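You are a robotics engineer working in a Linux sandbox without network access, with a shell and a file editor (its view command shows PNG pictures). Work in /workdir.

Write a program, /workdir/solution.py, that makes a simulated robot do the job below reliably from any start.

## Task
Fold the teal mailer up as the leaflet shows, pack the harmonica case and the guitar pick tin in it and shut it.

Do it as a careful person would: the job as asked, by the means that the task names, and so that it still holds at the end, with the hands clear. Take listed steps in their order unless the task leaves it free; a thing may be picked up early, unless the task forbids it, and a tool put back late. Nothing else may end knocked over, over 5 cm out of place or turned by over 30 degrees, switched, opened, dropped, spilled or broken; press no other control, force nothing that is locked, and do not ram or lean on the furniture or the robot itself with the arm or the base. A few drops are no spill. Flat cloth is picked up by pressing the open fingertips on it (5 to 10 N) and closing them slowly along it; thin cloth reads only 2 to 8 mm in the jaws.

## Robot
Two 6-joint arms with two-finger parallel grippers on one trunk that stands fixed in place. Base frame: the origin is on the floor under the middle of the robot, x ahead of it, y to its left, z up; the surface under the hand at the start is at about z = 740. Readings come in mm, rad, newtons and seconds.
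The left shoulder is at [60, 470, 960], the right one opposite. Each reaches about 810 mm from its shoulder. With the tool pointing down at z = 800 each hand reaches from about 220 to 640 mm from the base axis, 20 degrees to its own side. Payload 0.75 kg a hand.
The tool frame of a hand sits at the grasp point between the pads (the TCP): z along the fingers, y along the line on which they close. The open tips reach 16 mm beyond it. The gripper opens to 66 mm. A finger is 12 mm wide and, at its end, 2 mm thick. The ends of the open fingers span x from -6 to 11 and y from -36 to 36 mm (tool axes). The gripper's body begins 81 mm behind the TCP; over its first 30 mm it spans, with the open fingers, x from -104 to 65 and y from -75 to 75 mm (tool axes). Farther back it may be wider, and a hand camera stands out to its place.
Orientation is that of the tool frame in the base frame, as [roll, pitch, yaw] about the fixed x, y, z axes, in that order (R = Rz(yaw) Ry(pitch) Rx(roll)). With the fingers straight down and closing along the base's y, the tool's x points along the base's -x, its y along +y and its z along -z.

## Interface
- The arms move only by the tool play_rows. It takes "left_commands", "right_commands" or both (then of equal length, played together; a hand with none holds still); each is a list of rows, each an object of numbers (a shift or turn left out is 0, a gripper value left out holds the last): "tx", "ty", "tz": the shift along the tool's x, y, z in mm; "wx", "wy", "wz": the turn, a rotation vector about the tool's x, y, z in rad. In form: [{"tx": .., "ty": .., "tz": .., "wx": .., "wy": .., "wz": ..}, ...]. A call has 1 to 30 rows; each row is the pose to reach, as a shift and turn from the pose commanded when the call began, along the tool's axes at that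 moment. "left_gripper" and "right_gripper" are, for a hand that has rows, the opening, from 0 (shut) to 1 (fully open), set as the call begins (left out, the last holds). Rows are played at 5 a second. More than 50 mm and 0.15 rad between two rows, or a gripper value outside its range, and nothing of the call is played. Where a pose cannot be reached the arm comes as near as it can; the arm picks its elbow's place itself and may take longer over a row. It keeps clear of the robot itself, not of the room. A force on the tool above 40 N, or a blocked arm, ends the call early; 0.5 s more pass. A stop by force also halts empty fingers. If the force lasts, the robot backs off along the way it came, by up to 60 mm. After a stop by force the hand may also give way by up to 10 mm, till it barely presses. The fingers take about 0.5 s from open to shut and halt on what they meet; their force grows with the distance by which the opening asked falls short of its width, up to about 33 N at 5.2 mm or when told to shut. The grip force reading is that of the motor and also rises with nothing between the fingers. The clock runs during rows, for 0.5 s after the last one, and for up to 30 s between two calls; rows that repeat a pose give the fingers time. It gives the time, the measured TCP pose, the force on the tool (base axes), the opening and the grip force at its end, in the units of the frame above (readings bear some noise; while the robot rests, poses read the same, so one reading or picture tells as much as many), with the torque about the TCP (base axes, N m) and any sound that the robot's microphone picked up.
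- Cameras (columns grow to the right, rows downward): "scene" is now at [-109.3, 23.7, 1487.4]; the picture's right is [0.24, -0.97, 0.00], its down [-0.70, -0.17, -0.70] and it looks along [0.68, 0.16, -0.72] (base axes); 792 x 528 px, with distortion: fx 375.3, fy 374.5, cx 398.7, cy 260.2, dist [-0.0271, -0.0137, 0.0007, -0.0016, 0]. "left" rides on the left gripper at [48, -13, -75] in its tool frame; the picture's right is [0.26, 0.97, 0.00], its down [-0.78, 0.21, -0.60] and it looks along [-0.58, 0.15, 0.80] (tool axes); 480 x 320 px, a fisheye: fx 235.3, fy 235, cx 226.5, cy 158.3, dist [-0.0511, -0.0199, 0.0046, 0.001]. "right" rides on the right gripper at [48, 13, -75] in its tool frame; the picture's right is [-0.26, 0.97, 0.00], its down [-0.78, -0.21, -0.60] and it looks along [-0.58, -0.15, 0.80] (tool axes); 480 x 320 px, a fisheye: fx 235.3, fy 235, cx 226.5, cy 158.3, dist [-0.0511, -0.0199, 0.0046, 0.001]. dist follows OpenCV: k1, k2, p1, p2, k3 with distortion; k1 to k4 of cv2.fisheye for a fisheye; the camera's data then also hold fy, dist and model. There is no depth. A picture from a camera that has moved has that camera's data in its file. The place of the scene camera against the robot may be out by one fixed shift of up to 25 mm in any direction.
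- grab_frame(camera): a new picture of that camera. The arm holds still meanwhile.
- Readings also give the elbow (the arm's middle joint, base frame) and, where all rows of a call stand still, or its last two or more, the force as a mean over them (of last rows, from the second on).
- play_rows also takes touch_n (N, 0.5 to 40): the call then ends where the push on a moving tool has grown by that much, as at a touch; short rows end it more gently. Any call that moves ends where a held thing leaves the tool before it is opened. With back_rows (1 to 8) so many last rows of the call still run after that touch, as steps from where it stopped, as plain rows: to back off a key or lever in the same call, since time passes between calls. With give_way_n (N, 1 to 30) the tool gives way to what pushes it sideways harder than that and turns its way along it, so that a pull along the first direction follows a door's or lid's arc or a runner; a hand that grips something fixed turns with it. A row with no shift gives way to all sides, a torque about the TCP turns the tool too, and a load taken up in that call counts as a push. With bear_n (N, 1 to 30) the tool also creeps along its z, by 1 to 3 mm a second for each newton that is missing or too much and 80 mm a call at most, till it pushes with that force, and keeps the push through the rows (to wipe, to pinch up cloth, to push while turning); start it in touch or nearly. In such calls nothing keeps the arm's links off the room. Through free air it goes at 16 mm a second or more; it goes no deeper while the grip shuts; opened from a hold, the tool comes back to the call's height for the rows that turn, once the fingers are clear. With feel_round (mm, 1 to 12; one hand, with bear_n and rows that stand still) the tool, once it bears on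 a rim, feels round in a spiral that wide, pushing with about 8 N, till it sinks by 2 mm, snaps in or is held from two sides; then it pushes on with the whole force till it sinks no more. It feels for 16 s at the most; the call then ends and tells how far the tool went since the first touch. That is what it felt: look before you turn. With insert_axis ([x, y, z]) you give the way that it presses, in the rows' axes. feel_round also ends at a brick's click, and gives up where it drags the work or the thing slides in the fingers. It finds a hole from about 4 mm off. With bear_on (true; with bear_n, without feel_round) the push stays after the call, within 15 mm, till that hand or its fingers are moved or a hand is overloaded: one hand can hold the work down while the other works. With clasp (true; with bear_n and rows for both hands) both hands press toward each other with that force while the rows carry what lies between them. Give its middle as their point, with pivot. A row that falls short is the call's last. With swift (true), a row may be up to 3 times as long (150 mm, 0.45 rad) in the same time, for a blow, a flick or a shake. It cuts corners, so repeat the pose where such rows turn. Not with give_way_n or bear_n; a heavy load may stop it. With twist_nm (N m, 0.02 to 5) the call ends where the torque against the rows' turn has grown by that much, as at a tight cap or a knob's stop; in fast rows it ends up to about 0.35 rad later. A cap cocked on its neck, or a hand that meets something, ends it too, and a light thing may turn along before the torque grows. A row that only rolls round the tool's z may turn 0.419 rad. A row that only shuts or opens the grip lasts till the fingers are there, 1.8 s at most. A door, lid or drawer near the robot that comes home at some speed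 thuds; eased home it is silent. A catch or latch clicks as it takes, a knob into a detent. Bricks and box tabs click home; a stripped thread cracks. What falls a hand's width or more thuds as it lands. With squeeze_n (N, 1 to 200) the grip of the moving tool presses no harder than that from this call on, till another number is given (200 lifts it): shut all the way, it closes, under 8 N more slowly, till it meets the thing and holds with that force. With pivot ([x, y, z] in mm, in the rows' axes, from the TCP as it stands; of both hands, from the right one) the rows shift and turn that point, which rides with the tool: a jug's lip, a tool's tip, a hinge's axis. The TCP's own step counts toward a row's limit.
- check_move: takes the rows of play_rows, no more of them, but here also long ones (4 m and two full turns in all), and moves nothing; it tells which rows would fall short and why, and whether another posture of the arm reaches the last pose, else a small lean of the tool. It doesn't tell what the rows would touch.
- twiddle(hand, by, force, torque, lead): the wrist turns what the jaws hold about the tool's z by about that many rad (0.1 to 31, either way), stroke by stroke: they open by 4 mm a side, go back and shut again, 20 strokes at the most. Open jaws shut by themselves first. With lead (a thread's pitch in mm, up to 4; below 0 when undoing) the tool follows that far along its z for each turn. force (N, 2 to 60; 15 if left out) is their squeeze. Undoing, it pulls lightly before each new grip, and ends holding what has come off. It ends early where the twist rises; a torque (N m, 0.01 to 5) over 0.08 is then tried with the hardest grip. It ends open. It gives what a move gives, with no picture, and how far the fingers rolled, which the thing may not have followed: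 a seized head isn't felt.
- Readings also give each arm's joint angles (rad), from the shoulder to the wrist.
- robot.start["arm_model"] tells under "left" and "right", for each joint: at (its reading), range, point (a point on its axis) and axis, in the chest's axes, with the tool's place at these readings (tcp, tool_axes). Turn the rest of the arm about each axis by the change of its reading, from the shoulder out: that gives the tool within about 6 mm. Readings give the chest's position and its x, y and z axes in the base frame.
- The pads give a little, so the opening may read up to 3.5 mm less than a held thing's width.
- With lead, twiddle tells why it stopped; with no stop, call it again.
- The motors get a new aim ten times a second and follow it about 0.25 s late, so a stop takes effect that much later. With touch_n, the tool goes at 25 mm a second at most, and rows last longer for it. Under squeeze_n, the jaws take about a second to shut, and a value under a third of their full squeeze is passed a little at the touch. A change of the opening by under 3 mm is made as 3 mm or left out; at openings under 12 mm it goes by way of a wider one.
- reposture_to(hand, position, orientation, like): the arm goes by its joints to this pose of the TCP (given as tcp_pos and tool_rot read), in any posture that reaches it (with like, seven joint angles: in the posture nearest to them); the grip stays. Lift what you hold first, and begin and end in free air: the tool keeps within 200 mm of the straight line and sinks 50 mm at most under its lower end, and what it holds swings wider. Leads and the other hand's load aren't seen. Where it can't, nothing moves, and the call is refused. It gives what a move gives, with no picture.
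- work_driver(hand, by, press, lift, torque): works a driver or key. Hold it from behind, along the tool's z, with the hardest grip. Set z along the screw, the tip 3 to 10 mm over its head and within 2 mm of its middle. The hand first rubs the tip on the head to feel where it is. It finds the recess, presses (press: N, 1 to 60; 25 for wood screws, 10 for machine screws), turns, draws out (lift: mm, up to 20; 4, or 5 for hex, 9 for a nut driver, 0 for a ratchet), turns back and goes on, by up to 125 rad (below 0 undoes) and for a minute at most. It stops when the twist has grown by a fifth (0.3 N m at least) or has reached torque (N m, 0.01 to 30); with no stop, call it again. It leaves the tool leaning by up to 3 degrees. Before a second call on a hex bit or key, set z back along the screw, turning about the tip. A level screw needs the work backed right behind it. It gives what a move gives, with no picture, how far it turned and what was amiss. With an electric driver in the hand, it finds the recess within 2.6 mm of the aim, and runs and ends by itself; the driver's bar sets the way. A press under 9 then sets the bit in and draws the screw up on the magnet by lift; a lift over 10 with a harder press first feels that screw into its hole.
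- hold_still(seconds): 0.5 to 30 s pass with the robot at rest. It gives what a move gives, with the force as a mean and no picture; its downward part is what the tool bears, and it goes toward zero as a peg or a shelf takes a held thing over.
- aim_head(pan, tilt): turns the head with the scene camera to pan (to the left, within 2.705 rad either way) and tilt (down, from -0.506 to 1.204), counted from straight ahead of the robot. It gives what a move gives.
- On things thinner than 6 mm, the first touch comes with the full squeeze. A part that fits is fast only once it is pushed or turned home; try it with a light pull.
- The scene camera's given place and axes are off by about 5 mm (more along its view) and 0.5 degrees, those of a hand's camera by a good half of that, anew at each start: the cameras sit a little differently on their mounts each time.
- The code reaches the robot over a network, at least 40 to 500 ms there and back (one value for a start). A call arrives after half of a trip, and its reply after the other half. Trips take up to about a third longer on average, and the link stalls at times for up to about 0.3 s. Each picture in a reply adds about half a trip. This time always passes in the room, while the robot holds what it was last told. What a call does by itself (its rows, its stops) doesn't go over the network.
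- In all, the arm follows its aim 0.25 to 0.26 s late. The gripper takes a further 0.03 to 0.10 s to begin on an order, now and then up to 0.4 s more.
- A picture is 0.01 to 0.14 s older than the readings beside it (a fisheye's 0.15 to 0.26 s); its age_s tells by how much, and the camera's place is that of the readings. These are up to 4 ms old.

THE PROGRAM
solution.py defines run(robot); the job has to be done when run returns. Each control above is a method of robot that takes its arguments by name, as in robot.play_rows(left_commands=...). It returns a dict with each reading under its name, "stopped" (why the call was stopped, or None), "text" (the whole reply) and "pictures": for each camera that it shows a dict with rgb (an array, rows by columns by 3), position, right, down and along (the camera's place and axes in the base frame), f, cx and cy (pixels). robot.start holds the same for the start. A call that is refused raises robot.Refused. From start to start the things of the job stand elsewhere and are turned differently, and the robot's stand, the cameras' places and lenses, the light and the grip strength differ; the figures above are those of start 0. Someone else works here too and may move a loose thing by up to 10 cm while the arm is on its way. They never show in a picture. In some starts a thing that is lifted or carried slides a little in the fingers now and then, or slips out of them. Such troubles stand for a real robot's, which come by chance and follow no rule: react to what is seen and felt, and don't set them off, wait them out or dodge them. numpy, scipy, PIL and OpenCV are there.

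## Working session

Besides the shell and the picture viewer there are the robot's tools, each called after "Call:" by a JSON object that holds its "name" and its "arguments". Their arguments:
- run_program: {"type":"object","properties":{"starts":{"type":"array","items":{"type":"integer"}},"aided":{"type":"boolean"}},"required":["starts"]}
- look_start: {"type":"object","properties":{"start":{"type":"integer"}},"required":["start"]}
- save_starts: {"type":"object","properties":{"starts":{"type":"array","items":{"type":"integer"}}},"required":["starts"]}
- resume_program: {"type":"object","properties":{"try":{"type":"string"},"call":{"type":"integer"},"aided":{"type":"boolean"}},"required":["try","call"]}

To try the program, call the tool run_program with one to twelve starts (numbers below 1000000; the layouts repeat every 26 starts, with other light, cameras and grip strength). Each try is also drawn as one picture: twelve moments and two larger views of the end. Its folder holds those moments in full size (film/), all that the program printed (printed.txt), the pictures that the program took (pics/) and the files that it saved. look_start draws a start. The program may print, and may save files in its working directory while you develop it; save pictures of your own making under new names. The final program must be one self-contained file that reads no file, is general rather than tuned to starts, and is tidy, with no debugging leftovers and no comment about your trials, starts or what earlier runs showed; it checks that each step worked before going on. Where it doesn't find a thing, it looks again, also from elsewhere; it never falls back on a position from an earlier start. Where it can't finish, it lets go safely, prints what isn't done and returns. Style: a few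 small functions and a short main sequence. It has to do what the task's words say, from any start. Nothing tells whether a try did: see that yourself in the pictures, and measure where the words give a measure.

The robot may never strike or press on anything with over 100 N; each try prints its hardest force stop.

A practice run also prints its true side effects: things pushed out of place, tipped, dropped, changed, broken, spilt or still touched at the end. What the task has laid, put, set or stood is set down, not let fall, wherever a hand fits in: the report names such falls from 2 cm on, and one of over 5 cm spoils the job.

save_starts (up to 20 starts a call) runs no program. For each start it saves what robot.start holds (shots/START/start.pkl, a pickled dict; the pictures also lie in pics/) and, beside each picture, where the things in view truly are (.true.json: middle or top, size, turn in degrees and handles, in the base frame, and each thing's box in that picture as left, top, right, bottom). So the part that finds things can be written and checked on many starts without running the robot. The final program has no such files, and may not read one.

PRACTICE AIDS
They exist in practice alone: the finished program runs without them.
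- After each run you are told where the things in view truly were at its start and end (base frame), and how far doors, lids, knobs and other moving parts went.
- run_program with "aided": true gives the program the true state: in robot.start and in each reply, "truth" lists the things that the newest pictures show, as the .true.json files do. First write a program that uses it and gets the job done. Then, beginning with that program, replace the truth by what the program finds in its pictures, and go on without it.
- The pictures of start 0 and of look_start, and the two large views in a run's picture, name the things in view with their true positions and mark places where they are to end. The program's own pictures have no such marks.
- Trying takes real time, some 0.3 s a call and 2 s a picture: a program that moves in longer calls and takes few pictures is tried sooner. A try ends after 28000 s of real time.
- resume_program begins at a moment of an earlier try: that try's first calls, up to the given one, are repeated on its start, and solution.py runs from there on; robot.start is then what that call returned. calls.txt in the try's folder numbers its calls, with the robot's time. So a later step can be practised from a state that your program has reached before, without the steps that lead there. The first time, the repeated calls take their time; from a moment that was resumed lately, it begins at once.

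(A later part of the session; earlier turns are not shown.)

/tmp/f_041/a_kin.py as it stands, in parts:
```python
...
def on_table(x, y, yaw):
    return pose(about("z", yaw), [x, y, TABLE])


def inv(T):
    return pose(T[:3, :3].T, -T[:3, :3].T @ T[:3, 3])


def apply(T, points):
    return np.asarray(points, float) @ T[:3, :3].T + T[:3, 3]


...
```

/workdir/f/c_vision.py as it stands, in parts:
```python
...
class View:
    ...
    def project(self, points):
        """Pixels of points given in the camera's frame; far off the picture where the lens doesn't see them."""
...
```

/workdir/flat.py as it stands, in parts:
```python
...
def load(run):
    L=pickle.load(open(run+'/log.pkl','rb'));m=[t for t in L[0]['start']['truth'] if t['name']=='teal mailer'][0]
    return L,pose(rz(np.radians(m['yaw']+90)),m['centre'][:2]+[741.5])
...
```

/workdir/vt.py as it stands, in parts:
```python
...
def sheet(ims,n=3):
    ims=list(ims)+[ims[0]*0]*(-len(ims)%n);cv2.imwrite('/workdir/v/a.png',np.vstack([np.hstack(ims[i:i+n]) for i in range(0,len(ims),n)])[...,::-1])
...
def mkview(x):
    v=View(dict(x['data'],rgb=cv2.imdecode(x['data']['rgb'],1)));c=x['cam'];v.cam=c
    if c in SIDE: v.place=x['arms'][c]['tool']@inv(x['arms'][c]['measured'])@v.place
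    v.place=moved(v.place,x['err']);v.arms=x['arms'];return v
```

```bash
cd /workdir; ./rep 043 | cut -c1-150 | awk '!/LOST/'; ./rep 043_start1 "fold the side" | cut -c1-170
```

```text
== 043_start1 t=851
  90 fold back wall         314 4 -3 e-3,1,0 |   
 136 fold back wall         313 7 -2 e-3,1,0 | lbe 6 BA 40  
 178 fold back wall         404 6 1 e-2,1,1 | BA 36  
 207 fold back wall         404 6 1 e-2,1,1 | rbe -43 lbe -43 LI -49 BA 87 | SEEN rw -7(0) 
 224 fold front wall        404 7 1 e-3,2,1 |  | SEEN rw -8(0) 
 262 fold front wall        407 5 -2 e-2,1,0 | lfe 3 FR 52 | SEEN rw -10(0) 
 279 fold front wall        407 6 -2 e-3,2,0 |  | SEEN rw -8(0) 
 305 fold front wall        410 5 -2 e-1,1,-0 | lfe -27 FR 89 rfe -27  
 358 fold left back ear     407 6 1 e-1,1,1 | lbe 98 LI -42  
 394 fold left front ear    407 6 0 e-1,1,0 | lfe 97  
 447 fold right back ear    405 6 -2 e-1,2,-0 | rbe 99 BA 83 | SEEN lfe 106(97) 
 484 fold right front ear   406 6 -2 e-0,2,0 | rfe 98 | SEEN lfe 108(97) 
 516 raise right side       405 7 -2 e-1,3,-0 | ri 8 ro 49 | SEEN lfe 111(97) 
 533 raise left side        407 8 -1 e-1,1,1 | rt 18 | SEEN lfe 109(97) 
 566 raise left side        407 7 -1 e-1,-0,1 | li 7 lo 49  
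 576 fold side walls        407 9 -2 e-1,2,0 | lt 16  
 611 fold side walls        411 8 -2 e-1,1,0 | li 109 lt 70 lo 90 rbe 90 lbe 90 lfe 90 ri 104 rt 75 ro 90 rfe 90 | SEEN lfe 80(90) rfe 96(90) lbe 77(9
 624 fold tuck flap         413 9 -1 e-0,-1,1 |  | SEEN rbe 78(90) lbe 78(90) 
 657 fold tuck flap         413 9 -1 e-0,-1,1 | LI -46 BA 87 FL 56 | SEEN rt -0(77) lbe 83(90) 
 683 fold left wing         408 12 2 e-1,-0,1 | LI -37 BA 91 | SEEN rt -0(77) li 121(108) 
  !! 683 MISHAP fold the left wing: Mishap('the left wing stands at -1 degrees')
 694 fold left wing         410 14 2 e-1,1,1 | li 65 lt 50 lo 52 | SEEN li 123(65) lbe -0(90) lfe 30(90) 
 710 fold left wing         411 14 2 e-1,0,1 |  | SEEN lbe -1(90) lfe 32(90) li 123(65) 
 739 fold left wing         411 13 2 e-1,-1,1 | lw 66 | SEEN lbe -1(90) lfe 31(90) li 123(65) lt 62(50) 
 756 fold right wing        413 13 1 e-1,3,-1 |  | SEEN lbe -1(90) lfe 33(90) li 135(65) ri 115(102) lw 73(66) 
 782 fold right wing        413 14 1 e-1,4,-1 |  | SEEN lbe -1(90) lfe 34(90) li 141(65) ri 117(102) lw 74(66) 
 804 pack pick tin          413 12 2 e-1,2,-0 | rw 68 | SEEN ri 119(102) lfe 34(90) lbe -1(90) 
  !! 813 REFUSED play_rows row 1 steps farther than a row can; nothing moved
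  !! 813 MISHAP pack the pick tin: Refused('row 1 steps farther than a row can; nothing moved')
 819 pack pick tin          416 19 4 e-1,2,0 | LI -40 FR 82 | SEEN lfe 32(90) lbe -0(90) ri 120(102) rfe 76(90) rbe 79(90) 
  !! 837 MISHAP pack the pick tin: Mishap("the mailer isn't seen as expected")
== 043_start15 t=648
 166 fold back wall         409 -1 2 e-1,-1,-1 | lbe 8 BA 36  
 208 fold back wall         410 -1 2 e-1,-2,-1 | lbe -43 BA 87 LI -51 rbe -43  
 257 fold front wall        412 -1 1 e-0,-2,-0 | FR 54  
 296 fold front wall        416 -1 -1 e-0,-2,-1 | lfe -28 FR 89 rfe -28  
 343 fold left back ear     413 1 1 e0,-2,-1 | lbe 98 BA 82 LI -42  
 376 fold left front ear    414 0 1 e1,-3,-1 | lfe 97  
 422 fold right back ear    412 -0 -1 e1,-1,-1 | rbe 98  
 456 fold right front ear   413 0 -1 e2,-1,-1 | rfe 98  
 486 raise right side       412 2 -1 e1,-0,-1 | ro 49 ri 8 | SEEN rfe 105(98) 
 501 raise left side        412 1 -0 e1,-2,-0 | rt 16 | SEEN rfe 105(98) 
 518 raise left side        411 -0 -0 e-0,-3,-0 | lt 17 | SEEN rfe 105(98) lt 3(17) 
 534 raise left side        411 -0 -0 e-0,-2,-0 | li 4 lo 3 | SEEN rfe 105(98) 
 550 raise left side        410 -1 -0 e-1,-3,-0 |  | SEEN rfe 105(98) 
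  !! 550 MISHAP raise the left side: Mishap("the finger doesn't get under the left inner")
 561 raise left side        411 -0 -1 e0,-2,-1 |  | SEEN ri 24(8) rt 0(16) lfe 106(97) rfe 109(98) 
 573 raise left side        413 1 -0 e1,-3,-0 |  | SEEN rfe 109(98) lfe 105(97) rt 0(16) ri 24(8) 
 603 raise left side        412 1 -0 e0,-2,-0 | lo 49 | SEEN rfe 109(98) lfe 107(97) rt 0(16) ri 24(8) 
 611 fold side walls        413 1 -0 e1,-2,-0 | lt 20 | SEEN ri 24(8) rt 0(16) lfe 107(97) rfe 110(98) 
  !! 635 MISHAP fold the side walls: Mishap('stopped (right hand): the arm was blocked; the commanded pose is now the measured one')
 648 fold side walls        413 1 -0 e104,17,-54 | lt 37 li 58 lo 51 lfe 88 lbe 88 FR 83 rfe 89 LI -48 ro 52 ri 59 rbe 87 rt 46 | SEEN li 90(58) lt 90
== 043_start7 t=622
 100 fold back wall         365 4 12 e-3,1,0 |   
 164 fold back wall         364 -1 5 e-2,1,0 | lbe 5 BA 39  
 201 fold back wall         405 1 1 e-2,1,0 | BA 36  
 229 fold back wall         405 1 1 e-2,1,0 | lbe -43 BA 87 LI -50 rbe -43  
 283 fold front wall        410 2 -1 e-1,1,0 | FR 54  
 324 fold front wall        412 3 -1 e-1,0,0 | rfe -14 lfe -12 FR 86  
 375 fold left back ear     411 7 1 e-1,0,0 | lbe 98 BA 83 LI -41  
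  !! 375 REFUSED reposture_to it found no way there; nothing moved
 414 fold left front ear    411 7 1 e-1,0,0 | lfe 98  
 466 fold right back ear    409 6 -2 e-1,3,-1 | rbe 99  
 500 fold right front ear   410 6 -1 e-0,2,-0 | rfe 98  
 532 raise right side       410 7 -1 e-0,3,-0 | ri 7 rt 18 ro 49 | SEEN rbe 92(99) ri 27(7) rt 0(18) 
 548 raise left side        411 5 -1 e-1,-0,0 |  | SEEN rt 0(18) ri 23(7) rbe 92(99) 
 579 raise left side        411 4 -1 e-1,0,0 | li 7 lo 49 | SEEN rbe 92(99) rt 0(18) ri 23(7) 
 588 fold side walls        411 6 -1 e-1,1,0 | lt 15 | SEEN ri 28(7) rt 0(18) 
 622 fold side walls        411 6 -1 e68,0,0 | li 60 lbe 88 lt 46 rfe 88 ri 60 rt 45 lfe 88 FR 82 BA 78 LI -44 rbe 88 | SEEN lt 90(46) rt 90(45) lo 90
  !! 622 MISHAP fold the side walls: Mishap("the mailer isn't seen as expected")
== 043_start1 t=851
   568 fold_sides:6    r -0,11,4 lag -1,2,0 F -2,3,6 w0.0
           [ 1.  1. -1.]  
   571 fold_sides:6    r -46,46,183 lag -1,-1,0 F 1,-1,-2 w0.0
           [ 1.  0. -1.]  lt 16
   574 fold_sides:6    r -71,234,140 lag -1,-0,-0 F 4,-1,-2 w0.0
           [ 1.  0. -1.]  
   576 fold_sides:6    r -72,234,140 lag -0,-1,-0 F 1,0,-1 w65.7
           [ 1.  0. -1.]  
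 576 fold side walls        407 9 -2 e-1,2,0 |   
   579 fold_sides:8    l -84,215,140 lag 1,-1,0 F 3,-1,-2 w54.9 r -68,236,141 lag -1,0,-1 F -0,0,1 w54.6
           [ 1. -2. -0.]  
   581 fold_sides:9    l -10,213,84 lag -0,0,0 F -4,0,2 w54.9
           [ 1. -2. -0.]  
   583 fold_sides:9    r -10,213,85 lag 0,1,-1 F -2,0,2 w54.6
           [ 1. -2. -0.]  
   585 fold_sides:10   l -11,189,67 lag 1,-0,0 F -2,1,2 w54.9 r -10,189,67 lag -0,-1,0 F -2,1,2 w54.6
           [ 1. -2. -0.]  
   588 fold_sides:11   l -14,79,74 lag 4,5,-2 F 0,2,-2 w54.9 r -13,79,74 lag 4,5,-2 F 0,1,-3 w54.6
           [ 0. -2.  1.]  li 12 lt 28 lo 91 ri 12 rt 30 ro 91
   591 fold_sides:12   l -13,65,53 lag 5,4,2 F -3,4,2 w54.9 r -13,66,52 lag 5,3,3 F -2,5,3 w54.6
           [ 2. -2.  1.]  li 17 lt 84 ri 19 rt 84
   592 fold_sides:13   l -14,65,43 lag 5,3,2 F 1,-0,4 w54.9 r -12,65,43 lag 4,3,2 F 0,0,4 w54.6
           [ 2. -2.  1.]  li 30 ri 30
   594 fold_sides:14   l -18,75,38 lag 10,4,3 F -1,1,3 w32.2 r -17,77,36 lag 9,2,5 F -0,1,3 w31.9
           [-2. -2.  1.]  li 52 lt 90 rbe 91 lbe 91 lfe 94 ri 55 rt 90 rfe 94
   596 fold_sides:15   l -11,73,22 lag 3,4,-0 F -2,5,4 w32.5 r -12,75,22 lag 4,3,-0 F -2,4,3 w32.2
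           [ 1. -2. -0.]  li 61 ri 62
   599 fold_sides:16   l -7,84,22 lag -1,-0,-1 F -2,4,9 w8.4 r -8,85,21 lag -0,-1,-0 F -2,4,3 w8.7
           [ 5. -2. -0.]  li 109 lt 71 lfe 90 ri 106 rt 74 rfe 90
   601 fold_sides:18   l -9,82,21 lag 1,2,-0 F -2,1,1 w29.4 r -10,82,20 lag 2,2,0 F -3,2,1 w29.8
           [ 5. -2. -0.]  
   603 fold_sides:19   l -20,90,110 lag -1,0,-1 F 1,-0,-3 w29.4 r -19,90,109 lag -2,-0,0 F 0,-1,-1 w29.8
           [ 5. -2. -0.]  
   606 fold_sides:20   l -83,215,141 lag 0,-1,-1 F 3,-0,-2 w29.4
           [ 5. -2. -0.]  
   609 fold_sides:20   r -69,236,141 lag -1,-0,-1 F 3,-2,-2 w29.8
           [ 5. -2. -0.]  
   611 fold_sides:20   l -83,215,141 lag -1,-1,-1 F 3,-1,-2 w65.7 r -69,236,141 lag -1,-0,-1 F 0,-1,-0 w65.7
           [ 5. -2. -0.]  
 611 fold side walls        411 8 -2 e-1,1,0 |  | SEEN lfe 80(90) rfe 96(90) lbe 77(90) rbe 79(90) 
  !! 683 MISHAP fold the left wing: Mishap('the left wing stands at -1 degrees')
  !! 813 REFUSED play_rows row 1 steps farther than a row can; nothing moved
  !! 813 MISHAP pack the pick tin: Refused('row 1 steps farther than a row can; nothing moved')
  !! 837 MISHAP pack the pick tin: Mishap("the mailer isn't seen as expected")
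```

```bash
cd /workdir; for s in 7 15; do ./rep 043_start$s "fold the side" | cut -c1-170 | sed -n '/fold_sides:11/,/fold_sides:19/p' | head -18; done; cat > t6.py <<'E'
from vt import *
ims=[]
for r,ts in (('043_start1',(596,599,601)),('043_start7',(608,611,613))):
  L=pickle.load(open('runs/%s/log.pkl'%r,'rb'))
  for t in ts:
    e=min((e for e in L if e['kind']=='pic' and e['cam']=='scene'),key=lambda e:abs(e['t']-t-.4));im=cv2.imdecode(e['data']['rgb'],1)
    ims.append(cv2.resize(im[170:320,300:500],None,fx=3,fy=3,interpolation=cv2.INTER_CUBIC))
L=pickle.load(open('runs/043_start1/log.pkl','rb'))
for e in L:
    if e['kind']=='pic' and 610.5<e['t']<612:
        v=mkview(e);c=v.project(apply(inv(v.place)@on_table(*e['place']),[0,0,30])).astype(int);x,y=np.clip(c-[100,75],0,None);last=cv2.resize(v.lens['rgb'][y:y+150,x:x+200],None,fx=3,fy=3,interpolation=cv2.INTER_CUBIC);ims.append(last)
sheet(ims[:6]+ims[-3:],3)
E
python3 t6.py
```

```text
   600 fold_sides:11   l -14,80,74 lag 4,4,-2 F -1,2,-3 w54.9 r -15,79,73 lag 5,5,-2 F 0,2,-2 w54.9
           [ 1. -1. -0.]  li 11 lt 25 lo 91 ri 11 rt 29 ro 91
   602 fold_sides:12   l -13,66,52 lag 4,3,3 F -3,3,3 w54.9 r -14,67,51 lag 5,2,4 F -3,4,3 w54.9
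           [ 2. -1. -0.]  li 25 lt 77 rfe 106 ri 28 rt 78 lfe 104
   604 fold_sides:13   l -14,65,43 lag 5,4,2 F 1,1,3 w54.9 r -13,65,43 lag 5,4,2 F -0,-0,5 w55.2
           [ 2. -1. -0.]  li 34 ri 37
   606 fold_sides:14   l -15,76,37 lag 7,4,4 F -1,0,2 w32.2 r -17,77,36 lag 9,2,5 F -2,1,3 w33.2
           [-0. -0. -1.]  li 63 lbe 91 lt 80 rfe 90 ri 67 ro 88 lfe 92 rbe 89
   608 fold_sides:15   l -12,75,20 lag 4,2,2 F -3,4,4 w32.2 r -13,74,20 lag 5,3,2 F -3,4,4 w30.7
           [ 2. -0. -1.]  li 73 ri 76
   610 fold_sides:16   l -10,85,18 lag 2,-1,2 F -4,6,3 w8.7 r -9,84,19 lag 1,-0,1 F 1,1,5 w8.7
           [ 5. -0. -0.]  li 109 lt 71 ri 110 rt 71 lfe 90
   613 fold_sides:18   l -11,81,19 lag 3,3,1 F -4,2,-0 w29.8 r -11,83,19 lag 3,1,1 F -3,2,-1 w29.8
           [ 4. -0. -0.]  li 96 lt 68 ri 99 rt 68
   615 fold_sides:19   l -22,88,110 lag 2,2,-1 F 0,1,-3 w29.4 r -22,88,110 lag 2,2,-0 F -1,-1,-2 w29.4
   620 fold_sides:11   l -14,80,73 lag 4,4,-1 F -1,2,-2 w54.9 r -14,81,72 lag 4,3,-1 F -0,2,-3 w54.9
           [-1.  2.  1.]  lt 32 li 8 lo 91 ro 91 ri 13 rt 27
   623 fold_sides:12   l -13,67,52 lag 4,2,3 F -2,4,3 w55.0 r -13,67,51 lag 4,2,4 F -2,4,2 w55.0
           [1. 1. 1.]  lt 82 li 22 ri 21 rt 82
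   625 fold_sides:13   l -14,66,42 lag 5,2,3 F 0,-0,4 w55.1 r -11,65,44 lag 3,3,1 F 2,0,4 w55.0
           [1. 1. 1.]  li 36 ri 31
   626 fold_sides:14   l -17,77,37 lag 9,3,5 F -2,1,2 w30.4 r -15,75,38 lag 6,4,3 F -1,1,4 w30.2
           [-1.  2.  1.]  li 65 lbe 92 ri 62 rbe 92
   628 fold_sides:15   l -11,75,21 lag 3,2,1 F -3,5,4 w30.7 r -12,75,21 lag 3,2,2 F -3,5,4 w30.6
           [1. 2. 1.]  li 73 lfe 93 rfe 94 ri 72
   630 fold_sides:16   l -8,85,20 lag -0,-1,0 F -1,2,2 w8.6 r -9,85,20 lag 1,-1,1 F -2,4,12 w8.5
           [3. 2. 1.]  lt 70 li 110 lfe 90 rfe 90 ri 109 rt 71
   631 fold_sides:18   l -11,82,19 lag 2,2,1 F -2,1,1 w29.8 r -11,82,19 lag 3,2,2 F -3,4,1 w30.7
           [2. 2. 1.]  li 96 ri 96 rbe 89 rt 68
   633 fold_sides:19   l -23,88,110 lag 3,3,-1 F 1,-1,-3 w29.8 r -21,86,111 lag 0,5,-2 F 3,-5,-1 w30.7
```

View /workdir/v/a.png

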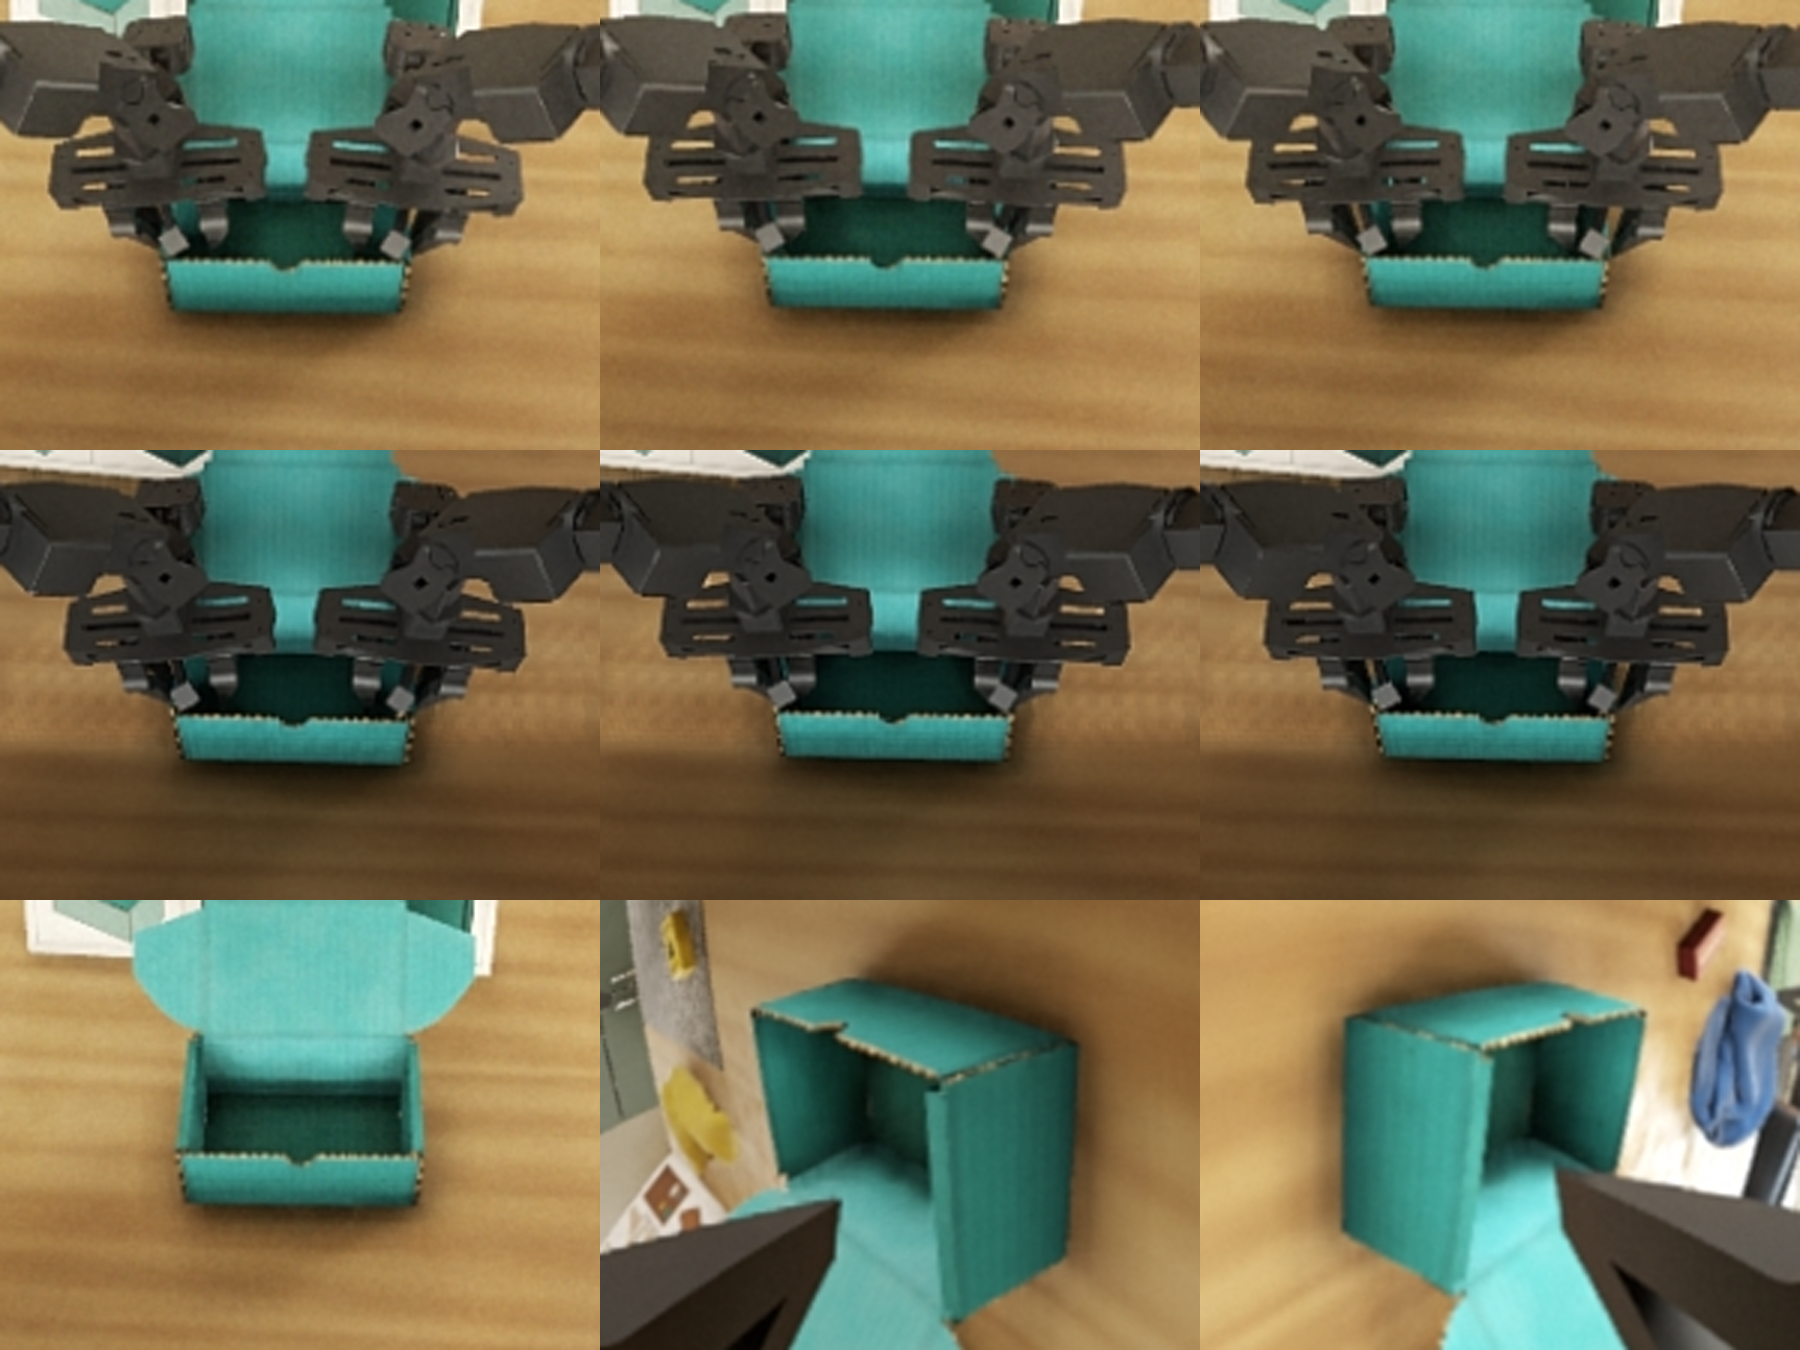

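```bash
cd /workdir && ./rep 043_start1 "fold the tuck" "fold the left w" | grep -v steady | cut -c1-110 | awk '/^ +\[/{ if (NF>5) printf "%s\n",$0; next}1' | sed -n 2,30p; ./rep 043_start1 "pack" | cut -c1-110 | sed -n 5,32p
```

```text
 624 fold tuck flap         413 9 -1 e-0,-1,1 |  | SEEN rbe 78(90) lbe 78(90) 
   629 drive_flap:7    l 170,151,163 lag -0,-1,1 F -5,1,2 w65.7
   631 drive_flap:8    l 170,150,163 lag -1,-0,0 F -5,0,2 w29.4
   633 drive_flap:9    l 167,53,162 lag 2,2,1 F -6,3,2 w29.4
   634 drive_flap:10   l 168,53,162 lag 2,2,1 F -6,2,3 w1.9
   640 drive_flap:13   l 125,54,149 lag -0,1,-5 F 3,-1,5 w1.9
           [ 0.  1. -1.]  LI -52 FL 102
   641 drive_flap:14   l 123,54,143 lag 2,1,1 F 4,-1,3 w1.9
           [ 0.  1. -1.]  LI -61 BA 88 FL 106
   646 drive_flap:16  
   650 drive_flap:17   l 131,54,175 lag 2,1,2 F 1,-1,-3 w1.9
           [ 0.  1. -1.]  LI -46 FL 56
   651 drive_flap:18   l 134,56,177 lag -1,-1,0 F 1,-0,-3 w21.7
   653 drive_flap:19   l 133,152,177 lag -0,-2,-0 F 6,-1,-3 w21.7
   656 drive_flap:20   l -87,214,140 lag -0,-0,0 F 4,-1,-2 w21.7
   657 drive_flap:20   l -88,214,140 lag 0,-0,0 F 2,-1,-2 w66.0
 657 fold tuck flap         413 9 -1 e-0,-1,1 |  | SEEN rt -0(77) lbe 83(90) 
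   662 fold_wing:5     l 78,159,113 lag -0,0,-0 F -3,0,2 w66.0
   663 fold_wing:6    
   665 fold_wing:7     l 81,109,110 lag -0,0,-0 F -3,2,1 w66.0
   670 bend:13         l 56,75,147 lag -8,-6,2 F 2,5,0 w66.0
           [ 0.  1. -1.]  lw 5 LI -22 BA 91
   675 bend:15        
   679 bend:16         l 54,100,139 lag 1,1,1 F -2,1,1 w66.0
           [-4.  3.  2.]  lw 2 LI -33
   681 fold_wing:9     l 51,171,144 lag 1,-1,-0 F 4,-1,-3 w66.0
   683 fold_wing:10    l -87,214,140 lag -1,-1,-0 F 3,0,-2 w66.0
 683 fold left wing         408 12 2 e-1,-0,1 |  | SEEN rt -0(77) li 121(108) 
  !! 683 MISHAP fold the left wing: Mishap('the left wing stands at -1 degrees')
   789 pack:2          l -78,213,140 lag -0,-0,-0 F 3,-1,-1 w0.0
   791 pack:2          l -77,215,140 lag -1,-1,-0 F 2,-0,-2 w66.0
           [ 1. -4.  1.]  rw 68
   792 pick:4         
   795 pick:6          r -95,435,77 lag 0,1,-0 F -3,0,0 w66.0
           [ 1. -4.  1.]  
   796 pick:16         r -93,435,30 lag -1,-0,-1 F 1,0,2 w66.0
   798 pick:17         r -93,434,7 lag -0,1,0 F 1,0,2 w66.0
   800 pick:18         r -94,434,6 lag 1,1,1 F -1,0,2 w45.0
   804 pack:6          r 3,254,33 lag 1,-1,0 F -4,3,0 w45.0
           [ 1. -4.  1.]  
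 804 pack pick tin          413 12 2 e-1,2,-0 |  | SEEN ri 119(102) lfe 34(90) lbe -1(90) 
   810 pack:8          r 2,32,35 lag 2,1,1 F 0,-1,2 w45.0
   812 pack:9          r 2,35,7 lag 2,-2,4 F -3,2,1 w45.0
   813 pack:10         r 2,35,7 lag 2,-3,4 F -2,3,2 w55.2
  !! 813 REFUSED play_rows row 1 steps farther than a row can; nothing moved
  !! 813 MISHAP pack the pick tin: Refused('row 1 steps farther than a row can; nothing moved')
   814                 r 2,35,5 lag -0,-0,1 F -3,4,1 w65.1
   816                 r 3,33,96 lag -0,2,1 F 1,-2,-2 w65.1
   819                 r -89,234,142 lag -1,0,-2 F 3,-0,-2 w65.1
           [4. 5. 2.]  LI -40 FR 82
 819 pack pick tin          416 19 4 e-1,2,0 |  | SEEN lfe 32(90) lbe -0(90) ri 120(102) rfe 76(90) rbe 79(90)
   826 pick:4         
   829 pick:6          r 3,39,75 lag 2,0,2 F -4,5,0 w65.1
           [ 1. -2. -0.]  BA 86
   830 pick:16         r -6,42,29 lag 1,-1,0 F 1,-1,1 w65.1
   832 pick:17         r -6,42,5 lag 1,-1,2 F -1,1,1 w65.1
   834 pick:18         r -6,43,4 lag 1,-2,3 F -4,4,2 w45.0
```

```bash
cd /workdir && ./rep 043_start15 "raise the left" | grep -E 'flick:1[147]|flick:18|get_under:(9|10)' | cut -c1-80; echo;  ./rep 043 "raise the right" | grep -E 'flick:1[147]|get_under:(10)' | cut -c1-80
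```

```text
   507 flick:11        l -1,196,6 lag 1,-1,-2 F -4,3,12 w66.0
   508 flick:14        l -2,191,5 lag 0,0,0 F -2,6,3 w66.0
   511 flick:17        l -3,155,65 lag 1,-4,5 F -2,4,2 w66.0
   512 flick:18        l -2,158,84 lag 0,-2,-0 F 2,-2,-2 w66.0
   515 get_under:9     l -2,211,30 lag 2,-0,-0 F -3,1,5 w65.8
   516 get_under:10    l -1,183,34 lag 1,3,-3 F -3,0,2 w66.0
   522 flick:11        l 0,197,5 lag -0,-2,-1 F -5,5,12 w66.0
   524 flick:14        l -5,182,6 lag 5,9,-1 F -2,3,2 w66.0
   526 flick:17        l -10,144,64 lag 5,-1,6 F -4,4,0 w66.0
   527 flick:18        l -2,150,83 lag -2,-2,0 F 4,-2,-2 w66.0
   531 get_under:9     l 1,210,29 lag -1,1,-0 F 1,0,1 w66.0
   532 get_under:10    l -2,183,33 lag 2,3,-2 F -2,1,2 w66.0
   538 flick:11        l -1,196,6 lag 1,-0,-2 F -0,2,7 w66.0
   540 flick:14        l -8,179,6 lag 7,13,-0 F -4,3,2 w66.0
   542 flick:17        l -12,140,65 lag 5,-1,5 F -4,3,1 w66.0
   543 flick:18        l -7,147,83 lag -1,-4,1 F 4,-2,-3 w66.0
   547 get_under:9     l 0,210,30 lag -0,0,-1 F -2,0,2 w66.0
   548 get_under:10    l -2,183,33 lag 2,3,-2 F -3,1,1 w66.0
   578 flick:11        l -0,196,6 lag 0,-0,-2 F -5,4,10 w66.0
   580 flick:14        l -9,180,6 lag 8,12,-1 F -3,2,2 w66.0
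   582 flick:17        l -11,140,66 lag 3,-0,5 F -4,4,0 w66.0
   583 flick:18        l -6,146,83 lag -2,-1,1 F 3,-2,-3 w66.0
   586 get_under:9     l -1,210,29 lag 1,0,-0 F -4,1,5 w65.8
   588 get_under:10    l -0,184,32 lag 0,3,-1 F -2,1,2 w66.0

   490 flick:11        r 1,196,6 lag -1,-0,-2 F -1,1,10 w66.0
   491 flick:14        r 1,191,6 lag -0,0,-1 F -0,6,0 w66.0
   494 flick:17        r 1,155,67 lag 0,-3,3 F -3,7,4 w66.0
   500 get_under:10    r -1,185,33 lag 1,2,-2 F -2,1,2 w66.0
   462 flick:11        r 0,195,4 lag -0,0,0 F 1,0,2 w66.0
   463 flick:14        r -2,190,4 lag 2,1,0 F -1,5,4 w66.0
   466 flick:17        r -2,155,64 lag 0,-5,4 F -5,8,6 w66.0
   471 get_under:10    r -3,182,31 lag 3,4,0 F -3,1,3 w66.0
   506 flick:11        r -2,196,6 lag 2,-1,-2 F -4,2,11 w66.0
   507 flick:14        r -4,191,6 lag 1,1,0 F -3,7,4 w66.0
   510 flick:17        r -4,156,66 lag 0,-5,4 F -4,7,4 w66.0
   516 get_under:10    r -1,183,32 lag 1,4,-1 F -3,1,2 w65.7
```

```bash
cd /workdir && wc -l f/*.py
```

```text
  114 f/a_kin.py
   96 f/b_model.py
  197 f/c_vision.py
  286 f/d_arms.py
  566 f/e_steps.py
   40 f/g_main.py
   70 f/z_dev.py
 1369 total
```

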